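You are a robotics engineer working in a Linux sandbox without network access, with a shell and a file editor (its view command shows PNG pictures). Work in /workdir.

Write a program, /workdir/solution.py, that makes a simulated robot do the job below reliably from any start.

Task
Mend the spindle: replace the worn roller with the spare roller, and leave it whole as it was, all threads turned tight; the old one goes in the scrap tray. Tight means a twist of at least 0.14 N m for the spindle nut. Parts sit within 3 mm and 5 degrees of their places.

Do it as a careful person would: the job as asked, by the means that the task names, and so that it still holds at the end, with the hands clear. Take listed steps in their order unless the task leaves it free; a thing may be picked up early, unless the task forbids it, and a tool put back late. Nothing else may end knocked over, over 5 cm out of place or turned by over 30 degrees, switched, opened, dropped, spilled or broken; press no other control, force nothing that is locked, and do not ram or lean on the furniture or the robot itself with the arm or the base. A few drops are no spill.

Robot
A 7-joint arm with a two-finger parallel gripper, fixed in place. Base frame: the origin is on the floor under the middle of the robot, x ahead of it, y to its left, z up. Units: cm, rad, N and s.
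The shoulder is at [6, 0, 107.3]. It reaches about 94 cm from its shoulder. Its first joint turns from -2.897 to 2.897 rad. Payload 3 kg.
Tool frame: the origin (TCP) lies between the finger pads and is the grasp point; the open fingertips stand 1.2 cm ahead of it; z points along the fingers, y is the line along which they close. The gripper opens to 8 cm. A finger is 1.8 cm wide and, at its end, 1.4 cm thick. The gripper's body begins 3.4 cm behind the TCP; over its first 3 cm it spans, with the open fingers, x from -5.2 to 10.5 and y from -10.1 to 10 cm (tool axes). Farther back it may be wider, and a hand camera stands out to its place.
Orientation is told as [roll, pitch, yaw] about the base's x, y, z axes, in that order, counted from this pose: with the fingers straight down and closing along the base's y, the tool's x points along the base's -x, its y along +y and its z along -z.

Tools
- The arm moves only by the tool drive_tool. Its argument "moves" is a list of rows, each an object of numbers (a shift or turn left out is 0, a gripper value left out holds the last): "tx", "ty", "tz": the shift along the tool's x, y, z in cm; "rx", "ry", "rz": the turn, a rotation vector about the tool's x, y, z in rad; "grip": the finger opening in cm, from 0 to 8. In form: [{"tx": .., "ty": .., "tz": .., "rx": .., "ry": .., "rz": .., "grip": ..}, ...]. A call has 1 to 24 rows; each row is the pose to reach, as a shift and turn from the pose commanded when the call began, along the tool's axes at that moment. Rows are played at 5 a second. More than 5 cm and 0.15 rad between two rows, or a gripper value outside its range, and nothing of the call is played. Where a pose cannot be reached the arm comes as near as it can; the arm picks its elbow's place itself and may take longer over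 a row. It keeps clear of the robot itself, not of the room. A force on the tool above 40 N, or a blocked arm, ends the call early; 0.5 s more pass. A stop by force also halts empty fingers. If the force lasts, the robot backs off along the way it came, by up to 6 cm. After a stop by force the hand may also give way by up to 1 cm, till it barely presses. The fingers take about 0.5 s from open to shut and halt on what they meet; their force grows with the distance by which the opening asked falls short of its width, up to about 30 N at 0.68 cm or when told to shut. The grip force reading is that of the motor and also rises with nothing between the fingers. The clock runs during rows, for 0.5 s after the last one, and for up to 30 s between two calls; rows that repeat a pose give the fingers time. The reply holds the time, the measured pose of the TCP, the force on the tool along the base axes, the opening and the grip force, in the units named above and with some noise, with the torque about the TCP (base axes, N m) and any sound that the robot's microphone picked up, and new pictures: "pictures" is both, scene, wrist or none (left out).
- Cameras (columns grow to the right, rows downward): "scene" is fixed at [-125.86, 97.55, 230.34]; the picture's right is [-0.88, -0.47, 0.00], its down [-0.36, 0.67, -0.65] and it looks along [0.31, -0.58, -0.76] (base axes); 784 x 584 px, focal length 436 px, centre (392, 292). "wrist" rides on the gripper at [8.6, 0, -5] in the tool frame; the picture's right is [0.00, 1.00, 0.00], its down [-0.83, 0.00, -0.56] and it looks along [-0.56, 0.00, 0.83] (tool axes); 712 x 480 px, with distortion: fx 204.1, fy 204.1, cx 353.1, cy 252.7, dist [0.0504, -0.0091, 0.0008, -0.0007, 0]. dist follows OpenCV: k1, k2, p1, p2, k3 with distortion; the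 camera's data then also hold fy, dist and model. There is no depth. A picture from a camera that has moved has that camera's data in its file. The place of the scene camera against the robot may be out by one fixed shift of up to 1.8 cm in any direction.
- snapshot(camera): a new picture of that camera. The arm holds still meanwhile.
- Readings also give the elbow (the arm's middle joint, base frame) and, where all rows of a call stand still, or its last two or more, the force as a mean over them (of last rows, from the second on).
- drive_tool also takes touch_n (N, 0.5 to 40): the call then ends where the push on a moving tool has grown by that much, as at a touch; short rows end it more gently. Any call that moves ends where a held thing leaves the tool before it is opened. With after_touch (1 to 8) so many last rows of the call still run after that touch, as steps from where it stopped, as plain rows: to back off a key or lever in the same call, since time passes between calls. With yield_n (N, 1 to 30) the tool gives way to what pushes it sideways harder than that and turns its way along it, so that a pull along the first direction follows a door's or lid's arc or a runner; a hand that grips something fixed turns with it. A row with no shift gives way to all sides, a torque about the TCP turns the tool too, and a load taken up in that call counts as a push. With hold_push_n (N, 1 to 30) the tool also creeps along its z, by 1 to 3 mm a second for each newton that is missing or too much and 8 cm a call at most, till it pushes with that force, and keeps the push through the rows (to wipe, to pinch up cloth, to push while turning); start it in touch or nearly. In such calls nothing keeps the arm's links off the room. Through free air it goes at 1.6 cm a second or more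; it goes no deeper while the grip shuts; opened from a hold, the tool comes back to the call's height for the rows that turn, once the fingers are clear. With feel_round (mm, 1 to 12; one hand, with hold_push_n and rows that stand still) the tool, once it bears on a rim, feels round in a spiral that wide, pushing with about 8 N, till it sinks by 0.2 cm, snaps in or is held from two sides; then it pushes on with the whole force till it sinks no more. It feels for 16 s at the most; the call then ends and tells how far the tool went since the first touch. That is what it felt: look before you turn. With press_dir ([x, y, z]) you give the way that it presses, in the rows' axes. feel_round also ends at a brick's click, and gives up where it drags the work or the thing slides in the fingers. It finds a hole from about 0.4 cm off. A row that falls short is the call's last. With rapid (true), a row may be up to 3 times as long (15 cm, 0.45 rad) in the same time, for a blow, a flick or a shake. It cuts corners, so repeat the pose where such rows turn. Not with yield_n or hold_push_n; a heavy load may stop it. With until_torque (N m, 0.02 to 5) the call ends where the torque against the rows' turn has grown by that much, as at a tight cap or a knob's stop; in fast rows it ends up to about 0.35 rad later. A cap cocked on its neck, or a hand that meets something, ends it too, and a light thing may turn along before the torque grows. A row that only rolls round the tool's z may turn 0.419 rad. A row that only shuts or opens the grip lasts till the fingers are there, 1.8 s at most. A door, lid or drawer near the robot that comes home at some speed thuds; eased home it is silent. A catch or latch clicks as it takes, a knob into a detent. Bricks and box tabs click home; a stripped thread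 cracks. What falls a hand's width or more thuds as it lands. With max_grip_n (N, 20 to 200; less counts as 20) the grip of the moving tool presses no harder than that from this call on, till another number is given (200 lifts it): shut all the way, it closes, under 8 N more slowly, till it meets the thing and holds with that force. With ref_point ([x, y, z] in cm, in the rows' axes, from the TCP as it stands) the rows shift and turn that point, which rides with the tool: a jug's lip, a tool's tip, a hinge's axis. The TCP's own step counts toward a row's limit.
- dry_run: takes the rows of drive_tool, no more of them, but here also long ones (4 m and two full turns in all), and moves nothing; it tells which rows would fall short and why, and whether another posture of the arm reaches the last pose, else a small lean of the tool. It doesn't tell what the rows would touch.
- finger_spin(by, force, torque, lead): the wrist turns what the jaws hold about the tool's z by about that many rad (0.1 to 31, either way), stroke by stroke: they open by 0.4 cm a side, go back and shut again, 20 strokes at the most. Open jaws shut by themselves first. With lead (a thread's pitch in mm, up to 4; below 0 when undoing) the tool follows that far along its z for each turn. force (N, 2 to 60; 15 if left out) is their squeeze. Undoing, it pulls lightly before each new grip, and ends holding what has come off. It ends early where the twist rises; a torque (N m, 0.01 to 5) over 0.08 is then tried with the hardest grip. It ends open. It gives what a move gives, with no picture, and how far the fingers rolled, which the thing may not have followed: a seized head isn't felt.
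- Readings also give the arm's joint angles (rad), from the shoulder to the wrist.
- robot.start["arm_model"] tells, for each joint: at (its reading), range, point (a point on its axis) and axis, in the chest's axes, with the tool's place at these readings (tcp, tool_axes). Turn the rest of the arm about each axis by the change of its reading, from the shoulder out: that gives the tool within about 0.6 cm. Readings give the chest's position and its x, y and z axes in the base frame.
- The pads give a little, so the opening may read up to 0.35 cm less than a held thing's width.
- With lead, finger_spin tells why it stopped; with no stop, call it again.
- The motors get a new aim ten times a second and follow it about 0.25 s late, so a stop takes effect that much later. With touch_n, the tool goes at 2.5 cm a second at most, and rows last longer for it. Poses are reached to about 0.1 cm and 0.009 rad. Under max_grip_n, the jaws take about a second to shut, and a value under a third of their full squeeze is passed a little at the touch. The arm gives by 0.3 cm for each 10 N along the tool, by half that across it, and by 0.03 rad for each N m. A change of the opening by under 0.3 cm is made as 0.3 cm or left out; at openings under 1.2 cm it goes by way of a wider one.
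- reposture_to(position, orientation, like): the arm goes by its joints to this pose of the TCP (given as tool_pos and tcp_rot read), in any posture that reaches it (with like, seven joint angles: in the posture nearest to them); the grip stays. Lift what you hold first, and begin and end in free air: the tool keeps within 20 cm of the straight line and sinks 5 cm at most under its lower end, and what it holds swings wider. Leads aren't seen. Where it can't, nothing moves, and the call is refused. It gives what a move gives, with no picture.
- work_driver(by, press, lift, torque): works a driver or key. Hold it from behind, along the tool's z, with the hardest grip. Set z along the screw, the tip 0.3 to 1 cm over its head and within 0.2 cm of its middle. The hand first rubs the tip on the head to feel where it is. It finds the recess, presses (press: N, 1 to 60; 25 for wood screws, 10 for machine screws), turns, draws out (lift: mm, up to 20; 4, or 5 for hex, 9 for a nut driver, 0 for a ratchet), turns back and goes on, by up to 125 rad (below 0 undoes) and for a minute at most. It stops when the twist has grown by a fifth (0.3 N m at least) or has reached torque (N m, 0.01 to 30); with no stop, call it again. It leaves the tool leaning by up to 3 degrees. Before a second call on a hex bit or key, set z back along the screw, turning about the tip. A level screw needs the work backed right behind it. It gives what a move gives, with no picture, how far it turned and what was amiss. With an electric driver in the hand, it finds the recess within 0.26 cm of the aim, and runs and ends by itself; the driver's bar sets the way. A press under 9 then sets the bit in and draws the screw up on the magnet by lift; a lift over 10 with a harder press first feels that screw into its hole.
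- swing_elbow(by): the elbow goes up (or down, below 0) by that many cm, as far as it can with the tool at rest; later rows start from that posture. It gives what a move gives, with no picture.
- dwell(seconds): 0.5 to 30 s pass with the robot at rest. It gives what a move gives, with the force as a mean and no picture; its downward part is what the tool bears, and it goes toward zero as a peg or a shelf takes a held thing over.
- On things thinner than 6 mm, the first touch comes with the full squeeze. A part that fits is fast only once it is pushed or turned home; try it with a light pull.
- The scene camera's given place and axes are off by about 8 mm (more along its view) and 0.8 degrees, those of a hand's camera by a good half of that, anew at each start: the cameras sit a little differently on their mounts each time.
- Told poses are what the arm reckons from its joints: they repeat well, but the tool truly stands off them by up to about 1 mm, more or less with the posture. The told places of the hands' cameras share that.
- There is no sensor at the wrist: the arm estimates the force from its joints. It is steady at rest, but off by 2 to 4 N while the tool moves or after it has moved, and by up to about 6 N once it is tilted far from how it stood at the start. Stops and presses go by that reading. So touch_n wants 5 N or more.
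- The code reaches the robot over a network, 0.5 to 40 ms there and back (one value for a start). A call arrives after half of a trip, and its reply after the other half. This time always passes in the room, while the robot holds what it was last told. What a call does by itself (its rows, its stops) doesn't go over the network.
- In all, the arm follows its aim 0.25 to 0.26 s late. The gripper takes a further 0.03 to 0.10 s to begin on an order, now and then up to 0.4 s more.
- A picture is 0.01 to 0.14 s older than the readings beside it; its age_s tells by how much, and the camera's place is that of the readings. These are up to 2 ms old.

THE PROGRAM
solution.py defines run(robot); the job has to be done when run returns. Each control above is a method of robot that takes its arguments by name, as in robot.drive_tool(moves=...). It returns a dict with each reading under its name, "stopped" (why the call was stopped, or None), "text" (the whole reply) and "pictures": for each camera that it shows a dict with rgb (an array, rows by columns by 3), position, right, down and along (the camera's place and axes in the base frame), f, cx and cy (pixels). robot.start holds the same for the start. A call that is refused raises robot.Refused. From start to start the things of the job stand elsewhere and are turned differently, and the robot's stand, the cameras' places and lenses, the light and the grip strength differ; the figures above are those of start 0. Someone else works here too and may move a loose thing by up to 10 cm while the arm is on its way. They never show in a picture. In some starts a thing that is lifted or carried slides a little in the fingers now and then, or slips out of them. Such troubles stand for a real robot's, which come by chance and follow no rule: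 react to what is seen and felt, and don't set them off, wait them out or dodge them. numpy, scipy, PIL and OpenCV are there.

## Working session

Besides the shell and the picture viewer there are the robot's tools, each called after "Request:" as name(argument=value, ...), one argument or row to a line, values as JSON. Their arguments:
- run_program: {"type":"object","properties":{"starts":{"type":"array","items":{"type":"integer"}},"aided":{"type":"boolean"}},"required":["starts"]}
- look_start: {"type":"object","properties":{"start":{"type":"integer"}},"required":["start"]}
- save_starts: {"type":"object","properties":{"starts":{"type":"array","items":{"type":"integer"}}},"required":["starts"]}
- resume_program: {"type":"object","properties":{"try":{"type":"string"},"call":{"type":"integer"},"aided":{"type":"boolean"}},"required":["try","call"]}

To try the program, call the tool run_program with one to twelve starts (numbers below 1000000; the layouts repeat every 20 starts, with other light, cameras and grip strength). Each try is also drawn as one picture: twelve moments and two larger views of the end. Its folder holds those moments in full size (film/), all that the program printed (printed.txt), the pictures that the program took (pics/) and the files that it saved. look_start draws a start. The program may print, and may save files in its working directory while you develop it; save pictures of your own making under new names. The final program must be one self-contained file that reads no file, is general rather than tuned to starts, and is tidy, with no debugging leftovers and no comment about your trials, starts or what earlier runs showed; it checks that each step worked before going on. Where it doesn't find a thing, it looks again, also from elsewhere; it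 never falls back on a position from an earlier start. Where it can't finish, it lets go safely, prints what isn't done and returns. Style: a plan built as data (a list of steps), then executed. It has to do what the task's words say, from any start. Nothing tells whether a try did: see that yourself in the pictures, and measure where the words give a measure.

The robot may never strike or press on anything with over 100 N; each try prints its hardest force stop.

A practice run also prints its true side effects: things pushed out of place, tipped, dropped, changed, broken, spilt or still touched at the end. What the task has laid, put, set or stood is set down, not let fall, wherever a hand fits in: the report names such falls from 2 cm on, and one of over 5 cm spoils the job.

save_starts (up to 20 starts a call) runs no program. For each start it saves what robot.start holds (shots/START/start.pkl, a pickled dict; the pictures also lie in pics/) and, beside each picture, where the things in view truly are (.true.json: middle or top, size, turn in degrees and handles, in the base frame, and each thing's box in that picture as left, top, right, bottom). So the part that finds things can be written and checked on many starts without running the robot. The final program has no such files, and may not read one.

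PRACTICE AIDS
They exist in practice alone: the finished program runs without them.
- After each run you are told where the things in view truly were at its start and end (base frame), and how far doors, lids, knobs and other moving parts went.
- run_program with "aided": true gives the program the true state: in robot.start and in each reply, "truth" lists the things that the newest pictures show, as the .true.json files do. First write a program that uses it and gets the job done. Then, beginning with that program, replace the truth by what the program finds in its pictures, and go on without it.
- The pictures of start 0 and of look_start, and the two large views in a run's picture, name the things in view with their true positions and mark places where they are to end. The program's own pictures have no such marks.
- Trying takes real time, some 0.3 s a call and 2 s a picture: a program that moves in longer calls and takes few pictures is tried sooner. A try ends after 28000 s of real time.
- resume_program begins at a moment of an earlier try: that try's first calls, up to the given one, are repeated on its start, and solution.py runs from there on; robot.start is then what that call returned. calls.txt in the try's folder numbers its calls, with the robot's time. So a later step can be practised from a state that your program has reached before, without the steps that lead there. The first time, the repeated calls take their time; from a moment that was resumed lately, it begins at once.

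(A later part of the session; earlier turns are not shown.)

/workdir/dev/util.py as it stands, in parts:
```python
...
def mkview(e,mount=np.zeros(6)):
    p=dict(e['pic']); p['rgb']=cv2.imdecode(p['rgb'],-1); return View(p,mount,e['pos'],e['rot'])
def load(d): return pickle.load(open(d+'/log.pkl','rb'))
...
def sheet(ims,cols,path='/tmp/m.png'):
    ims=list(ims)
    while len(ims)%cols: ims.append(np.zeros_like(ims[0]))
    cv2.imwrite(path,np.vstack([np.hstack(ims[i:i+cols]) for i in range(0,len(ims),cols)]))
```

View /tmp/m.png

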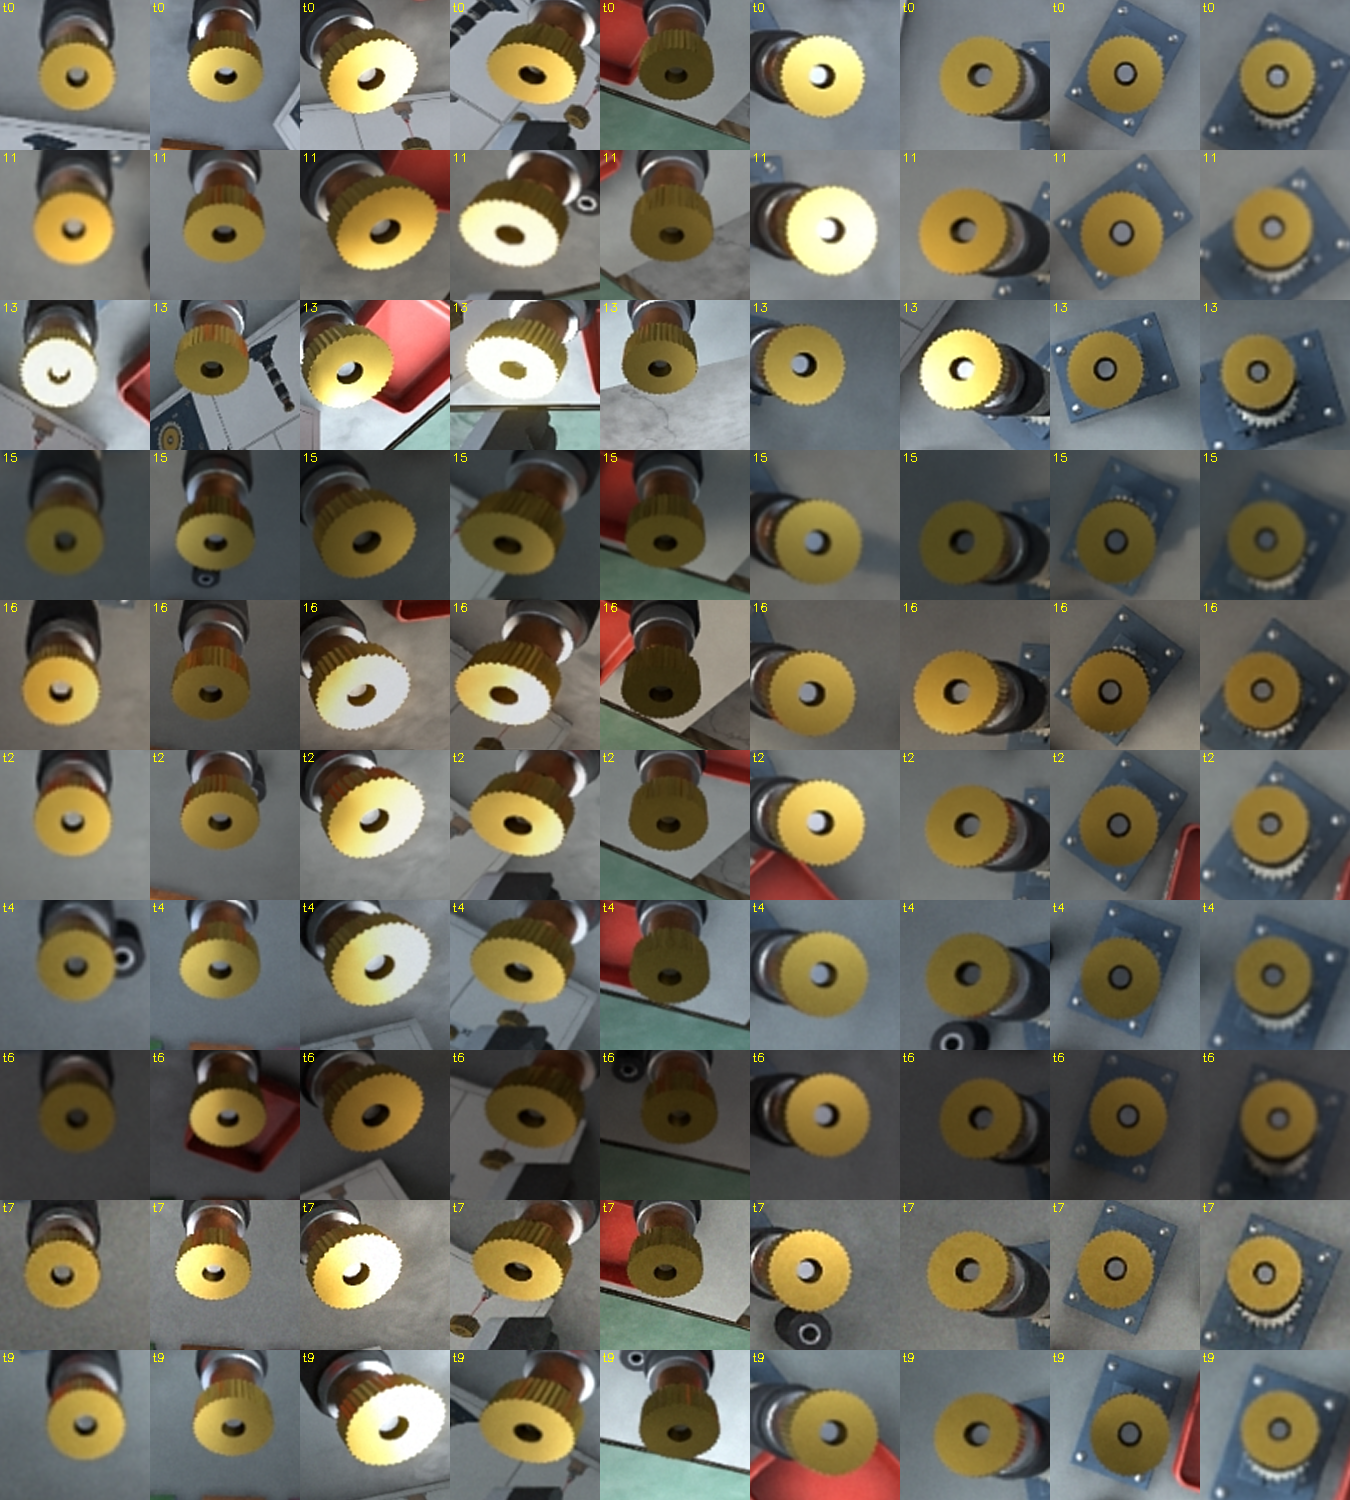

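```bash
cd /workdir; ls; ls dev; cat dev/a_core.py
```

```text
dev
pics
runs
shots
solution.py
start0
a_core.py
b_view.py
e1.py
e2.py
e3.py
e4.py
e5.py
kin.py
lib0.py
mont.py
ortho.py
s1.py
util.py
x.sh
"""Mend the spindle: swap the worn roller for the spare one and screw the nut tight again.

Lengths are in cm and angles in rad. A part's place is the middle of its lower face (its foot).
The hand's attitude is a heading (the compass direction of its camera side) and a tilt (camera
side up). Parts near the shaft's end are gripped from above. Deeper ones are gripped with the
hand tilted, so that the shaft passes between the palm and the camera.
"""
from dataclasses import dataclass

import cv2
import numpy as np
from scipy import ndimage
from scipy.optimize import least_squares
from scipy.spatial.transform import Rotation

UP = np.array([0.0, 0.0, 1.0])
FINGERS_DOWN = np.diag([-1.0, 1.0, -1.0])
SLANT = np.pi / 4


@dataclass(frozen=True)
class Shape:
    radius: float
    height: float
    bore: float
    colour: str


SHAPES = {
    "nut": Shape(1.4, 1.4, 0.4, "brass"),
    "bush": Shape(0.95, 1.2, 0.53, "bronze"),
    "collar": Shape(1.25, 1.0, 0.53, "pale"),
    "upper roller": Shape(1.6, 3.4, 0.53, "black"),
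    "spacer": Shape(1.0, 1.2, 0.53, "pale"),
    "worn roller": Shape(1.6, 3.4, 0.53, "pale"),
    "spare roller": Shape(1.6, 3.4, 0.53, "black"),
}
# Heights on the spindle, counted from the top face of the tight nut.
SEATS = {"nut": -1.4, "bush": -2.6, "collar": -3.6, "upper roller": -7.0, "spacer": -8.2,
         "worn roller": -11.6, "spare roller": -11.6}
SHAFT_END, SHAFT_SHOULDER, BENCH = -0.42, -1.42, -19.8
PLATE = np.array([5.0, 3.5, 0.5])  # half length, half width, height
TRAY = np.array([5.7, 5.2, 3.0])
TRAY_FLOOR = 0.4


class Trouble(Exception):
    """A step did not work out."""


class Slipped(Trouble):
    """The held part left the fingers."""


def turn(vector):
    return Rotation.from_rotvec(vector).as_matrix()


def turn_vector(matrix):
    return Rotation.from_matrix(matrix).as_rotvec()


def attitude(heading, tilt=0.0):
    return turn(UP * (heading + np.pi)) @ FINGERS_DOWN @ turn([0.0, tilt, 0.0])


def heading_of(rot):
    return np.arctan2(rot[0, 1], -rot[1, 1])


def compass(angle):
    return np.array([np.cos(angle), np.sin(angle), 0.0])


def level(point, z):
    return np.array([point[0], point[1], z])


def apart(a, b):
    return np.linalg.norm((np.asarray(a) - np.asarray(b))[..., :2], axis=-1)


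def pad_point(tilt):
    """The lowest point of the pads, in the tool frame; a gripped part's axis runs through it."""
    return np.array([-0.9 * np.sign(round(tilt, 1)), 0.0, 1.2])


def grid(*axes):
    return np.stack(np.meshgrid(*axes, indexing="ij"), -1).reshape(-1, len(axes))


def span(reach, step):
    count = int(round(reach / step))
    return np.arange(-count, count + 1) * step


# ------------------------------------------------------------------------------------ the arm

class Chain:
    """The arm's kinematics, from the model that the robot gives."""

    def __init__(self, start):
        model, chest = start["arm_model"], np.array(start["chest position"])
        self.rest = np.array(model["at"])
        self.low, self.high = np.array(model["range"]).T
        self.points = np.array(model["point"]) + chest
        axes = np.array(model["axis"])
        self.axes = axes / np.linalg.norm(axes, axis=1, keepdims=True)
        self.tcp = np.array(model["tcp"]) + chest
        self.rot = np.array(model["tool_axes"]).T
        self.shoulder = self.points[1]

    def forward(self, joints):
        rot, shift, points, axes = np.eye(3), np.zeros(3), [], []
        for step, point, axis in zip(turn(self.axes * (joints - self.rest)[:, None]),
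                                     self.points, self.axes):
            points.append(rot @ point + shift)
            axes.append(rot @ axis)
            rot = rot @ step
            shift = points[-1] - rot @ point
        return rot @ self.tcp + shift, rot @ self.rot, np.array(points), np.array(axes)

    def bearing(self, pos):
        return np.arctan2(pos[1] - self.shoulder[1], pos[0] - self.shoulder[0])

    def wound(self, pos, rot):
        """The heading less the bearing, counted the way in which the last joint winds up."""
        return (heading_of(rot) - self.bearing(pos) + 5.5) % (2 * np.pi) - 5.5

    def solve(self, pos, rot, margin=0.15):
        """Joint angles with the elbow up, or None if they come near an end of their range."""
        joints = np.array([self.bearing(pos), 0.2, 0.0, 2.0, 0.0, 1.0, -np.pi - self.wound(pos, rot)])
        for _ in range(40):
            tcp, now, points, axes = self.forward(joints)
            error = np.r_[(pos - tcp) / 30, turn_vector(rot @ now.T)]
            if np.abs(error).max() < 2e-3:
                room = np.minimum(joints - self.low, self.high - joints).min()
                return joints if room > margin and joints[3] > 0.85 else None
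            jacobian = np.vstack([np.cross(axes, tcp - points).T / 30, axes.T])
            jacobian[:, 2] = 0
            step = jacobian.T @ np.linalg.solve(jacobian @ jacobian.T + 1e-3 * np.eye(6), error)
            joints = joints + step * min(1.0, 0.4 / np.abs(step).max())
        return None


class Arm:
    """Moves the tool to poses in the base frame."""

    def __init__(self, robot):
        self.robot = robot
        self.chain = Chain(robot.start)
        self.read(robot.start)
        self.aim_pos, self.aim_rot = self.pos, self.rot

    def read(self, reply):
        self.reply = reply
        self.pos = np.array(reply["tool_pos"], float)
        self.rot = Rotation.from_euler("xyz", reply["tcp_rot"]).as_matrix() @ FINGERS_DOWN
        self.opening = reply["opening"]
        self.joints = np.array(reply["joint angles"])

    def call(self, control, **arguments):
        """Runs one of the robot's own routines and takes up the pose in which it ends."""
        self.read(getattr(self.robot, control)(**arguments))
        self.aim_pos, self.aim_rot = self.pos, self.rot
        return self.reply["text"]

    def move(self, pos=None, rot=None, step=3.0, grip=None, touch=None):
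        """Goes along a straight line, `step` cm a row. Tells whether a touch ended the move."""
        pos = self.aim_pos if pos is None else np.asarray(pos, float)
        rot = self.aim_rot if rot is None else rot
        origin, first = self.aim_pos, self.aim_rot
        swing = (self.chain.wound(pos, rot) + self.chain.bearing(pos)
                 - self.chain.wound(origin, first) - self.chain.bearing(origin))
        rest = turn_vector((turn(UP * swing) @ first).T @ rot)
        count = int(max(np.linalg.norm(pos - origin) / step,
                        (abs(swing) + np.linalg.norm(rest)) / 0.12)) + 1
        path = [(origin + (pos - origin) * t, turn(UP * swing * t) @ first @ turn(rest * t))
                for t in np.arange(1, count + 1) / count]
        return any(self.play(path[i:i + 24], grip, touch) for i in range(0, count, 24))

    def play(self, path, grip=None, touch=None, **options):
        origin, first = self.aim_pos, self.aim_rot
        rows = [dict(zip(("tx", "ty", "tz", "rx", "ry", "rz"),
                         np.r_[first.T @ (pos - origin), turn_vector(first.T @ rot)].tolist()))
                for pos, rot in path]
        if grip is not None:
            rows[0]["grip"] = float(grip)
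        if touch:
            options["touch_n"] = touch
        text = self.call("drive_tool", moves=rows, **options)
        stopped = self.reply["stopped"]
        if stopped and "left the tool" in stopped:
            raise Slipped("the part slipped out of the fingers")
        if "out of reach" in text:
            raise Trouble("a pose is out of reach")
        if stopped and not touch:
            raise Trouble("the arm met something")
        if not stopped:
            pos, rot = path[-1]
            self.aim_pos = (pos + self.pos) / 2
            self.aim_rot = rot @ turn(turn_vector(rot.T @ self.rot) / 2)
        return bool(stopped)

    def settle(self, pos, rot=None, step=1.5, within=0.04):
        """Goes to a pose and trims away what the readings show to be missing."""
        rot = self.aim_rot if rot is None else rot
        self.move(pos, rot, step)
        for _ in range(3):
            askew = turn_vector(self.rot.T @ rot)
            if apart(pos, self.pos) < within and abs(pos[2] - self.pos[2]) < 0.08 \
                    and np.linalg.norm(askew) < 0.006:
                break
            self.move(self.aim_pos + pos - self.pos, self.aim_rot @ turn(askew))

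    def set_height(self, z, step=3.0, touch=None):
        return self.move(level(self.aim_pos, z), step=step, touch=touch)

    def fingers(self, opening):
        self.play([(self.aim_pos, self.aim_rot)] * 3, grip=opening)

    def reposture(self, pos, rot):
        """Goes by the joints to the elbow-up posture of a pose in free air."""
        joints = self.chain.solve(pos, rot, margin=0.05)
        if joints is None:
            raise Trouble("a pose is out of reach")
        try:
            self.call("reposture_to", position=np.asarray(pos, float).tolist(), like=joints.tolist(),
                      orientation=Rotation.from_matrix(rot @ FINGERS_DOWN).as_euler("xyz").tolist())
        except self.robot.Refused:
            self.move(pos, rot)

    def tidy_posture(self):
        joints = self.chain.solve(self.aim_pos, self.aim_rot, margin=0.05)
        if joints is not None and np.abs(joints - self.joints).max() > 0.35:
            self.reposture(self.aim_pos, self.aim_rot)
```

```bash
cd /workdir; cat dev/b_view.py dev/util.py dev/x.sh dev/s1.py; ls runs
```

```text
# -------------------------------------------------------------------------------- the pictures

class View:
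    """A picture of the hand camera. `mount` holds the shift and turn that correct its told pose."""

    def __init__(self, picture, mount, tool_pos, tool_rot):
        self.told_pos = np.array(picture["position"], float)
        self.told_rot = Rotation.from_matrix(np.column_stack(
            [picture["right"], picture["down"], picture["along"]])).as_matrix()
        self.focal = np.array([picture["f"], picture.get("fy", picture["f"])])
        self.centre = np.array([picture["cx"], picture["cy"]]) - 0.5
        self.lens = np.array(picture.get("dist", np.zeros(5)), float)
        self.tool_pos, self.tool_rot = tool_pos, tool_rot
        self.rgb = np.asarray(picture["rgb"])[..., :3].astype(np.float32)
        self.log = np.log(self.rgb + 0.2 * np.median(self.rgb) + 4).astype(np.float32)
        smooth = cv2.GaussianBlur(self.log, (0, 0), 0.7)
        self.slope = [cv2.Scharr(smooth, -1, 1 - i, i) / 32 for i in (0, 1)]
        self.set_mount(mount)

    def set_mount(self, mount):
        self.pos = self.told_pos + self.told_rot @ mount[:3]
        self.rot = self.told_rot @ turn(mount[3:])

    def project(self, points):
        local = (points - self.pos) @ self.rot
        x, y = np.moveaxis(local[..., :2] / np.maximum(local[..., 2:], 1e-3), -1, 0)
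        k1, k2, p1, p2, k3 = self.lens
        r2 = np.minimum(x * x + y * y, 4.5)
        gain = 1 + r2 * (k1 + r2 * (k2 + r2 * k3))
        return np.stack([x * gain + 2 * p1 * x * y + p2 * (r2 + 2 * x * x),
                         y * gain + 2 * p2 * x * y + p1 * (r2 + 2 * y * y)], -1) * self.focal + self.centre

    def rays(self, pixels):
        matrix = np.array([[self.focal[0], 0, self.centre[0]], [0, self.focal[1], self.centre[1]], [0, 0, 1]])
        flat = cv2.undistortPoints(np.asarray(pixels, float).reshape(-1, 1, 2), matrix, self.lens)[:, 0]
        rays = np.column_stack([flat, np.ones(len(flat))]) @ self.rot.T
        return rays / np.linalg.norm(rays, axis=1, keepdims=True)

    def inside(self, pixels, border=3):
        size = np.array(self.rgb.shape[1::-1])
        return np.all((pixels > border) & (pixels < size - 1 - border), axis=-1)

    @staticmethod
    def sample(image, pixels):
        flat = np.clip(pixels, -9, 9999).reshape(-1, 2).astype(np.float32)
        padded = np.vstack([flat, np.zeros((-len(flat) % 1024, 2), np.float32)]).reshape(-1, 1024, 2)
        values = cv2.remap(image, padded, None, cv2.INTER_CUBIC, borderMode=cv2.BORDER_REPLICATE)
        return values.reshape(-1, *image.shape[2:])[:len(flat)].reshape(*pixels.shape[:-1], *image.shape[2:])

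    def colour(self, points):
        return self.sample(self.log, self.project(points))
import pickle,glob,sys,json,time
np.set_printoptions(suppress=True,precision=3,linewidth=200)
def mkview(e,mount=np.zeros(6)):
    p=dict(e['pic']); p['rgb']=cv2.imdecode(p['rgb'],-1); return View(p,mount,e['pos'],e['rot'])
def load(d): return pickle.load(open(d+'/log.pkl','rb'))
def crop(v,P,half=40,size=160,pts=None,text=None):
    c=v.project(np.array(P)); s=size/(2*half)
    M=np.array([[s,0,size/2-s*c[0]],[0,s,size/2-s*c[1]]])
    im=cv2.warpAffine(v.rgb[:,:,::-1].astype(np.uint8),M,(size,size),flags=cv2.INTER_CUBIC)
    if pts is not None:
        for q in (v.project(pts).reshape(-1,2)-c)*s+size/2:
            x,y=np.round(q).astype(int)
            if 0<=x<size and 0<=y<size: im[y,x]=(0,255,0)
    if text: cv2.putText(im,text,(2,11),0,0.38,(0,255,255),1)
    return im
def sheet(ims,cols,path='/tmp/m.png'):
    ims=list(ims)
    while len(ims)%cols: ims.append(np.zeros_like(ims[0]))
    cv2.imwrite(path,np.vstack([np.hstack(ims[i:i+cols]) for i in range(0,len(ims),cols)]))
#!/bin/bash
# run a dev script with the library in front of it
cd /workdir; cat dev/[a-e]_*.py dev/util.py - > /tmp/x_$$.py; python3 /tmp/x_$$.py "$@"

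import pickle
LOG=[]
def snap(arm,tag):
    o=arm.robot.snapshot(camera='wrist'); p=dict(o['pictures']['wrist'])
    p['rgb']=cv2.imencode('.png',p['rgb'])[1]
    LOG.append(dict(tag=tag,pic=p,pos=arm.pos,rot=arm.rot,joints=arm.joints,opening=arm.opening,truth=o.get('truth')))
    return o
def run(robot):
    arm=Arm(robot); ch=arm.chain
    az=ch.bearing(arm.pos); T={t['name']:t for t in robot.start['truth']}
    n=level(T['worn roller']['centre'],93.8)
    sg=np.sign(ch.bearing(n)-az)
    for d in (-0.45,0,0.45,0.9):
        a=az+d*sg
        arm.reposture(level(ch.shoulder+48*compass(a),116),attitude(a+np.pi,-0.15)); snap(arm,'sweep')
    b=ch.bearing(n)
    VIEWS=[(-3.14,0.0,(0,0,12)),(-4.5,0.0,(0,0,4)),(-3.4,0.0,(-4,5,3.5)),(-2.3,0.0,(0,-6,3.5)),(-1.05,0.0,(0,0,3)),(-0.5,0.6,(-3,6,5)),(-1.6,SLANT,(-4,-5,4)),(-1.05,SLANT,(-2,0,3.5)),(-1.05,0.6,(-6,0,12))]
    for i,(w,t,o) in enumerate(VIEWS):
        h=b+w; p=n+o[0]*compass(h)+o[1]*compass(h+np.pi/2)+o[2]*UP
        t0=arm.reply['time']
        if i==0: arm.reposture(p,attitude(h,t))
        else: arm.move(p,attitude(h,t))
        snap(arm,'cal'); print(round(arm.reply['time']-t0,1),np.round(arm.pos-p,2),arm.joints)
    pickle.dump(dict(log=LOG,n=n,yaw=T['worn roller']['yaw'],start={k:v for k,v in robot.start.items() if k!='pictures'}),open('log.pkl','wb'))
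002_start0
003_start0
004_start0
005_start0
006_start0
007_start0
008_start0
009_start0
010_start0
010_start11
010_start13
010_start15
010_start16
010_start2
010_start4
010_start6
010_start7
010_start9
```

View /workdir/start0/pics/000_wrist.png

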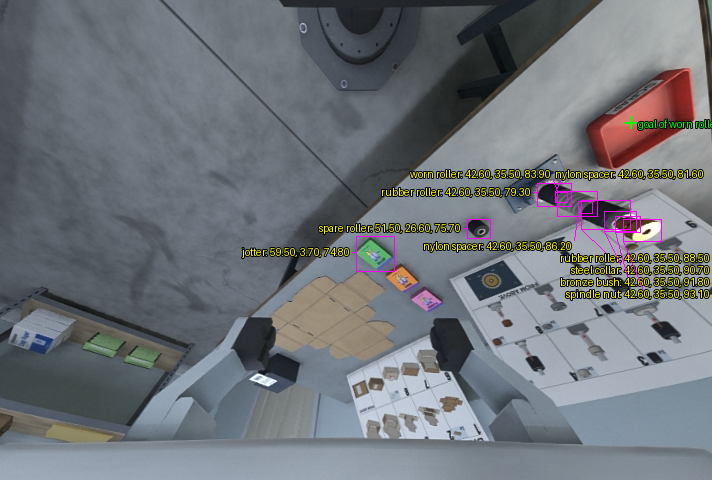

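```bash
cd /workdir; dev/x.sh <<'EOF'
D=load('runs/010_start2')
ims=[mkview(e).rgb[:,:,::-1].astype(np.uint8) for e in D['log']]
ims=[cv2.resize(i,None,fx=0.7,fy=0.7,interpolation=cv2.INTER_AREA) for i in ims[1:]]
sheet(ims,3)
print(D['log'][5]['pic'].keys(), D['log'][5]['truth'])
EOF
```

```text
dict_keys(['position', 'right', 'down', 'along', 'f', 'cx', 'cy', 'fy', 'dist', 'model', 'age_s', 'rgb']) [{'name': 'rubber roller', 'centre': [0.0, 70.2, 79.3], 'size': [3.2, 3.2, 3.4], 'yaw': 0.0, 'tilt': 0, 'foot_top_z': [77.6, 81.0]}, {'name': 'spare roller', 'centre': [10.5, 75.7, 75.7], 'size': [3.2, 3.2, 3.4], 'yaw': 52.0, 'tilt': 0, 'foot_top_z': [74.0, 77.4]}, {'name': 'rubber roller', 'centre': [0.0, 70.2, 88.5], 'size': [3.2, 3.2, 3.4], 'yaw': 0.0, 'tilt': 0, 'foot_top_z': [86.8, 90.2]}, {'name': 'steel collar', 'centre': [0.0, 70.2, 90.7], 'size': [2.6, 2.5, 1.0], 'yaw': 0.0, 'tilt': 0, 'foot_top_z': [90.2, 91.2]}, {'name': 'bronze bush', 'centre': [0.0, 70.2, 91.8], 'size': [1.9, 1.9, 1.2], 'yaw': 0.0, 'tilt': 0, 'foot_top_z': [91.2, 92.4]}, {'name': 'spindle nut', 'centre': [0.0, 70.2, 93.1], 'size': [2.8, 2.8, 1.4], 'yaw': 0.0, 'tilt': 0, 'foot_top_z': [92.4, 93.8]}, {'name': 'worn roller', 'centre': [0.0, 70.2, 83.9], 'size': [3.2, 3.2, 3.4], 'yaw': 0.0, 'tilt': 0, 'foot_top_z': [82.2, 85.6]}, {'name': 'scrap tray', 'top': [-0.9, 59.4, 74.4], 'size': [10.4, 9.4], 'yaw': -162.0}, {'name': 'scrap tray', 'centre': [-0.9, 59.4, 75.5], 'size': [11.0, 10.0, 3.0], 'yaw': -162.0, 'tilt': 0, 'foot_top_z': [74.0, 77.0]}, {'name': 'leaflet', 'centre': [13.0, 103.6, 87.3], 'size': [42.0, 19.3, 26.5], 'yaw': -6.0, 'tilt': 0, 'foot_top_z': [74.0, 100.5]}, {'name': 'diary', 'centre': [34.5, 71.5, 74.8], 'size': [5.4, 8.5, 1.6], 'yaw': -2.0, 'tilt': 0, 'foot_top_z': [74.0, 75.5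]}, {'name': 'jotter', 'centre': [34.5, 59.7, 74.8], 'size': [5.4, 8.5, 1.6], 'yaw': 3.0, 'tilt': 0, 'foot_top_z': [74.0, 75.5]}, {'name': 'planner', 'centre': [34.5, 83.3, 74.8], 'size': [5.4, 8.5, 1.6], 'yaw': 4.0, 'tilt': 0, 'foot_top_z': [74.0, 75.5]}]
```

View /tmp/m.png

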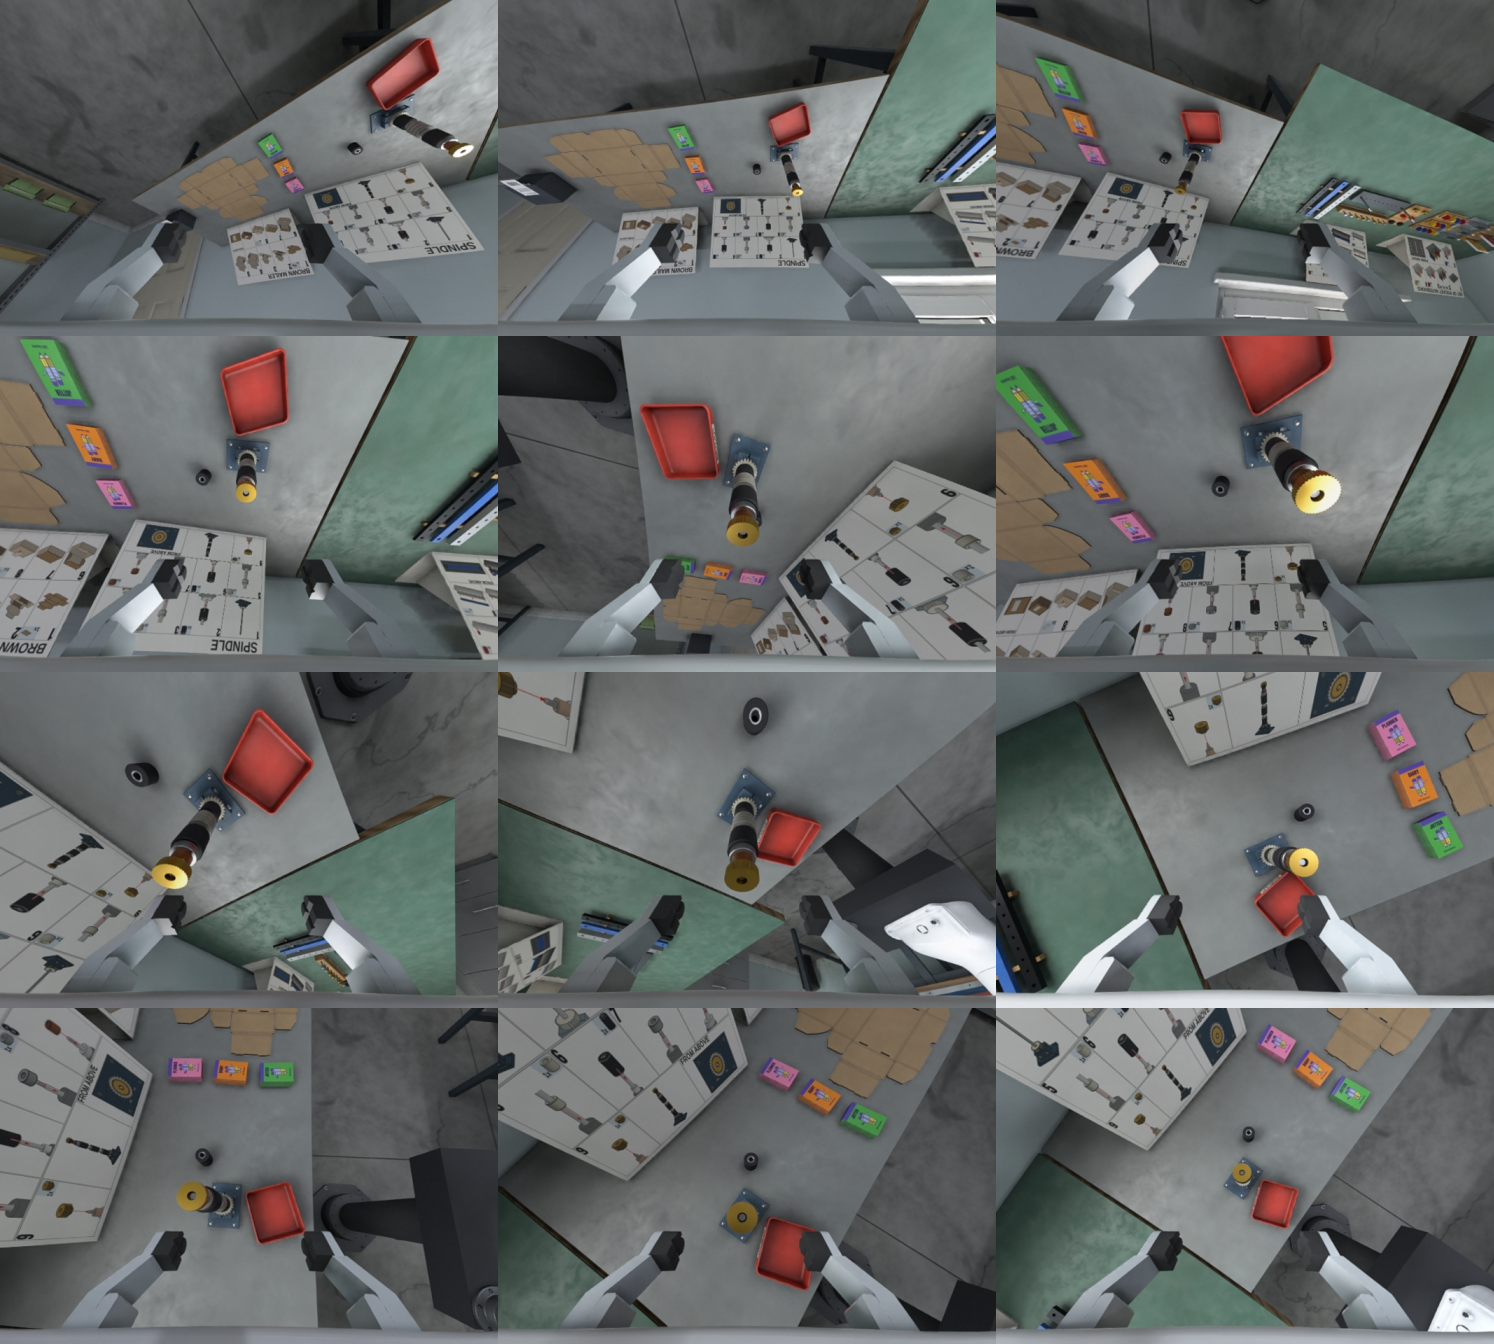

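```bash
cd /workdir; dev/x.sh <<'EOF'
for d in ('runs/005_start0','runs/007_start0'):
    L=load(d); print(type(L),len(L)); 
    e=L[0]; print(type(e), e.keys() if isinstance(e,dict) else [type(x) for x in e])
EOF
sed -n 1,60p dev/lib0.py
```

```text
<class 'list'> 131
<class 'dict'> dict_keys(['stopped', 'text', 'time', 'tool_pos', 'tcp_rot', 'wrist_force', 'wrist_torque', 'opening', 'grasp_force', 'joint angles', 'elbow', "joints allow a turn about the tool's z of", 'chest position', 'chest axes', 'truth', 'pictures', 'arm_model'])
<class 'list'> 170
<class 'dict'> dict_keys(['stopped', 'text', 'time', 'tool_pos', 'tcp_rot', 'wrist_force', 'wrist_torque', 'opening', 'grasp_force', 'joint angles', 'elbow', "joints allow a turn about the tool's z of", 'chest position', 'chest axes', 'truth', 'pictures', 'arm_model'])
import numpy as np, cv2, pickle, time
from scipy.spatial.transform import Rotation as Ro
DOWN = np.diag([-1., 1., -1.])
def rot(yaw, tilt=0.):
    # tilt>0: camera side (+x) goes up
    return Ro.from_euler('z', yaw).as_matrix() @ DOWN @ Ro.from_euler('y', tilt).as_matrix()
class Arm:
    def __init__(s, robot):
        s.r = robot; s.log=[]; s.take(robot.start); s.cp, s.cR = s.p.copy(), s.R.copy()
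    def take(s, o):
        s.o = o; s.p = np.array(o['tool_pos'], float)
        s.R = Ro.from_euler('xyz', o['tcp_rot']).as_matrix() @ DOWN
        s.log.append(o)
        return o
    def sync(s):
        s.cp, s.cR = s.p.copy(), s.R.copy()
    def show(s, tag):
        o=s.o
        print(tag, 't',o['time'],'p',o['tool_pos'],'r',o['tcp_rot'],'F',o['wrist_force'],'T',o['wrist_torque'],'op',o['opening'],o['grasp_force'],'stop',o['stopped'], 'err',np.round(s.p-s.cp,3))
    def go(s, p=None, R=None, grip=None, step=4., hold=0, **kw):
        p = s.cp if p is None else np.array(p, float); R = s.cR if R is None else R
        while True:
            d = s.cR.T @ (p - s.cp); w = Ro.from_matrix(s.cR.T @ R).as_rotvec()
            n = max(1, int(np.ceil(max(np.linalg.norm(d)/step, np.linalg.norm(w)/0.14))))
            m = min(n, 24-hold); rows = []
            for i in range(1, m+1):
                row = dict(zip(['tx','ty','tz','rx','ry','rz'], map(float, np.r_[d, w]*i/n)))
                if grip is not None: row['grip'] = grip
                rows.append(row)
            rows += [rows[-1]]*hold
            o = s.take(s.r.drive_tool(moves=rows, **kw))
            s.cp = s.cp + s.cR @ d*m/n; s.cR = s.cR @ Ro.from_rotvec(w*m/n).as_matrix()
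            if 'out of reach' in o['text']: s.dump(); raise RuntimeError(o['text'])
            if o['stopped']:
                s.sync(); return o
            if m == n: return o
    def snap(s, cam='wrist'):
        o = s.r.snapshot(camera=cam); o['tool_pos']=s.o['tool_pos']; o['tcp_rot']=s.o['tcp_rot']; o['ja']=s.o['joint angles']; o['opening']=s.o['opening']; s.log.append(o); return o
    def dump(s):
        pickle.dump(s.log, open('log.pkl','wb'))
```

```bash
cd /workdir; dev/x.sh <<'EOF'
L=load('runs/007_start0')
ims=[]
for i,o in enumerate(L):
    if i and o.get('pictures') and 'wrist' in o['pictures']:
        im=np.ascontiguousarray(o['pictures']['wrist']['rgb'][180:380,253:453,::-1]).astype(np.uint8)
        cv2.putText(im,f"{i} z{o['tool_pos'][2]:.1f} o{o['opening']:.1f}",(2,12),0,0.42,(0,255,255),1)
        ims.append(im)
sheet(ims,8)
EOF
```

```text
(no output)
```

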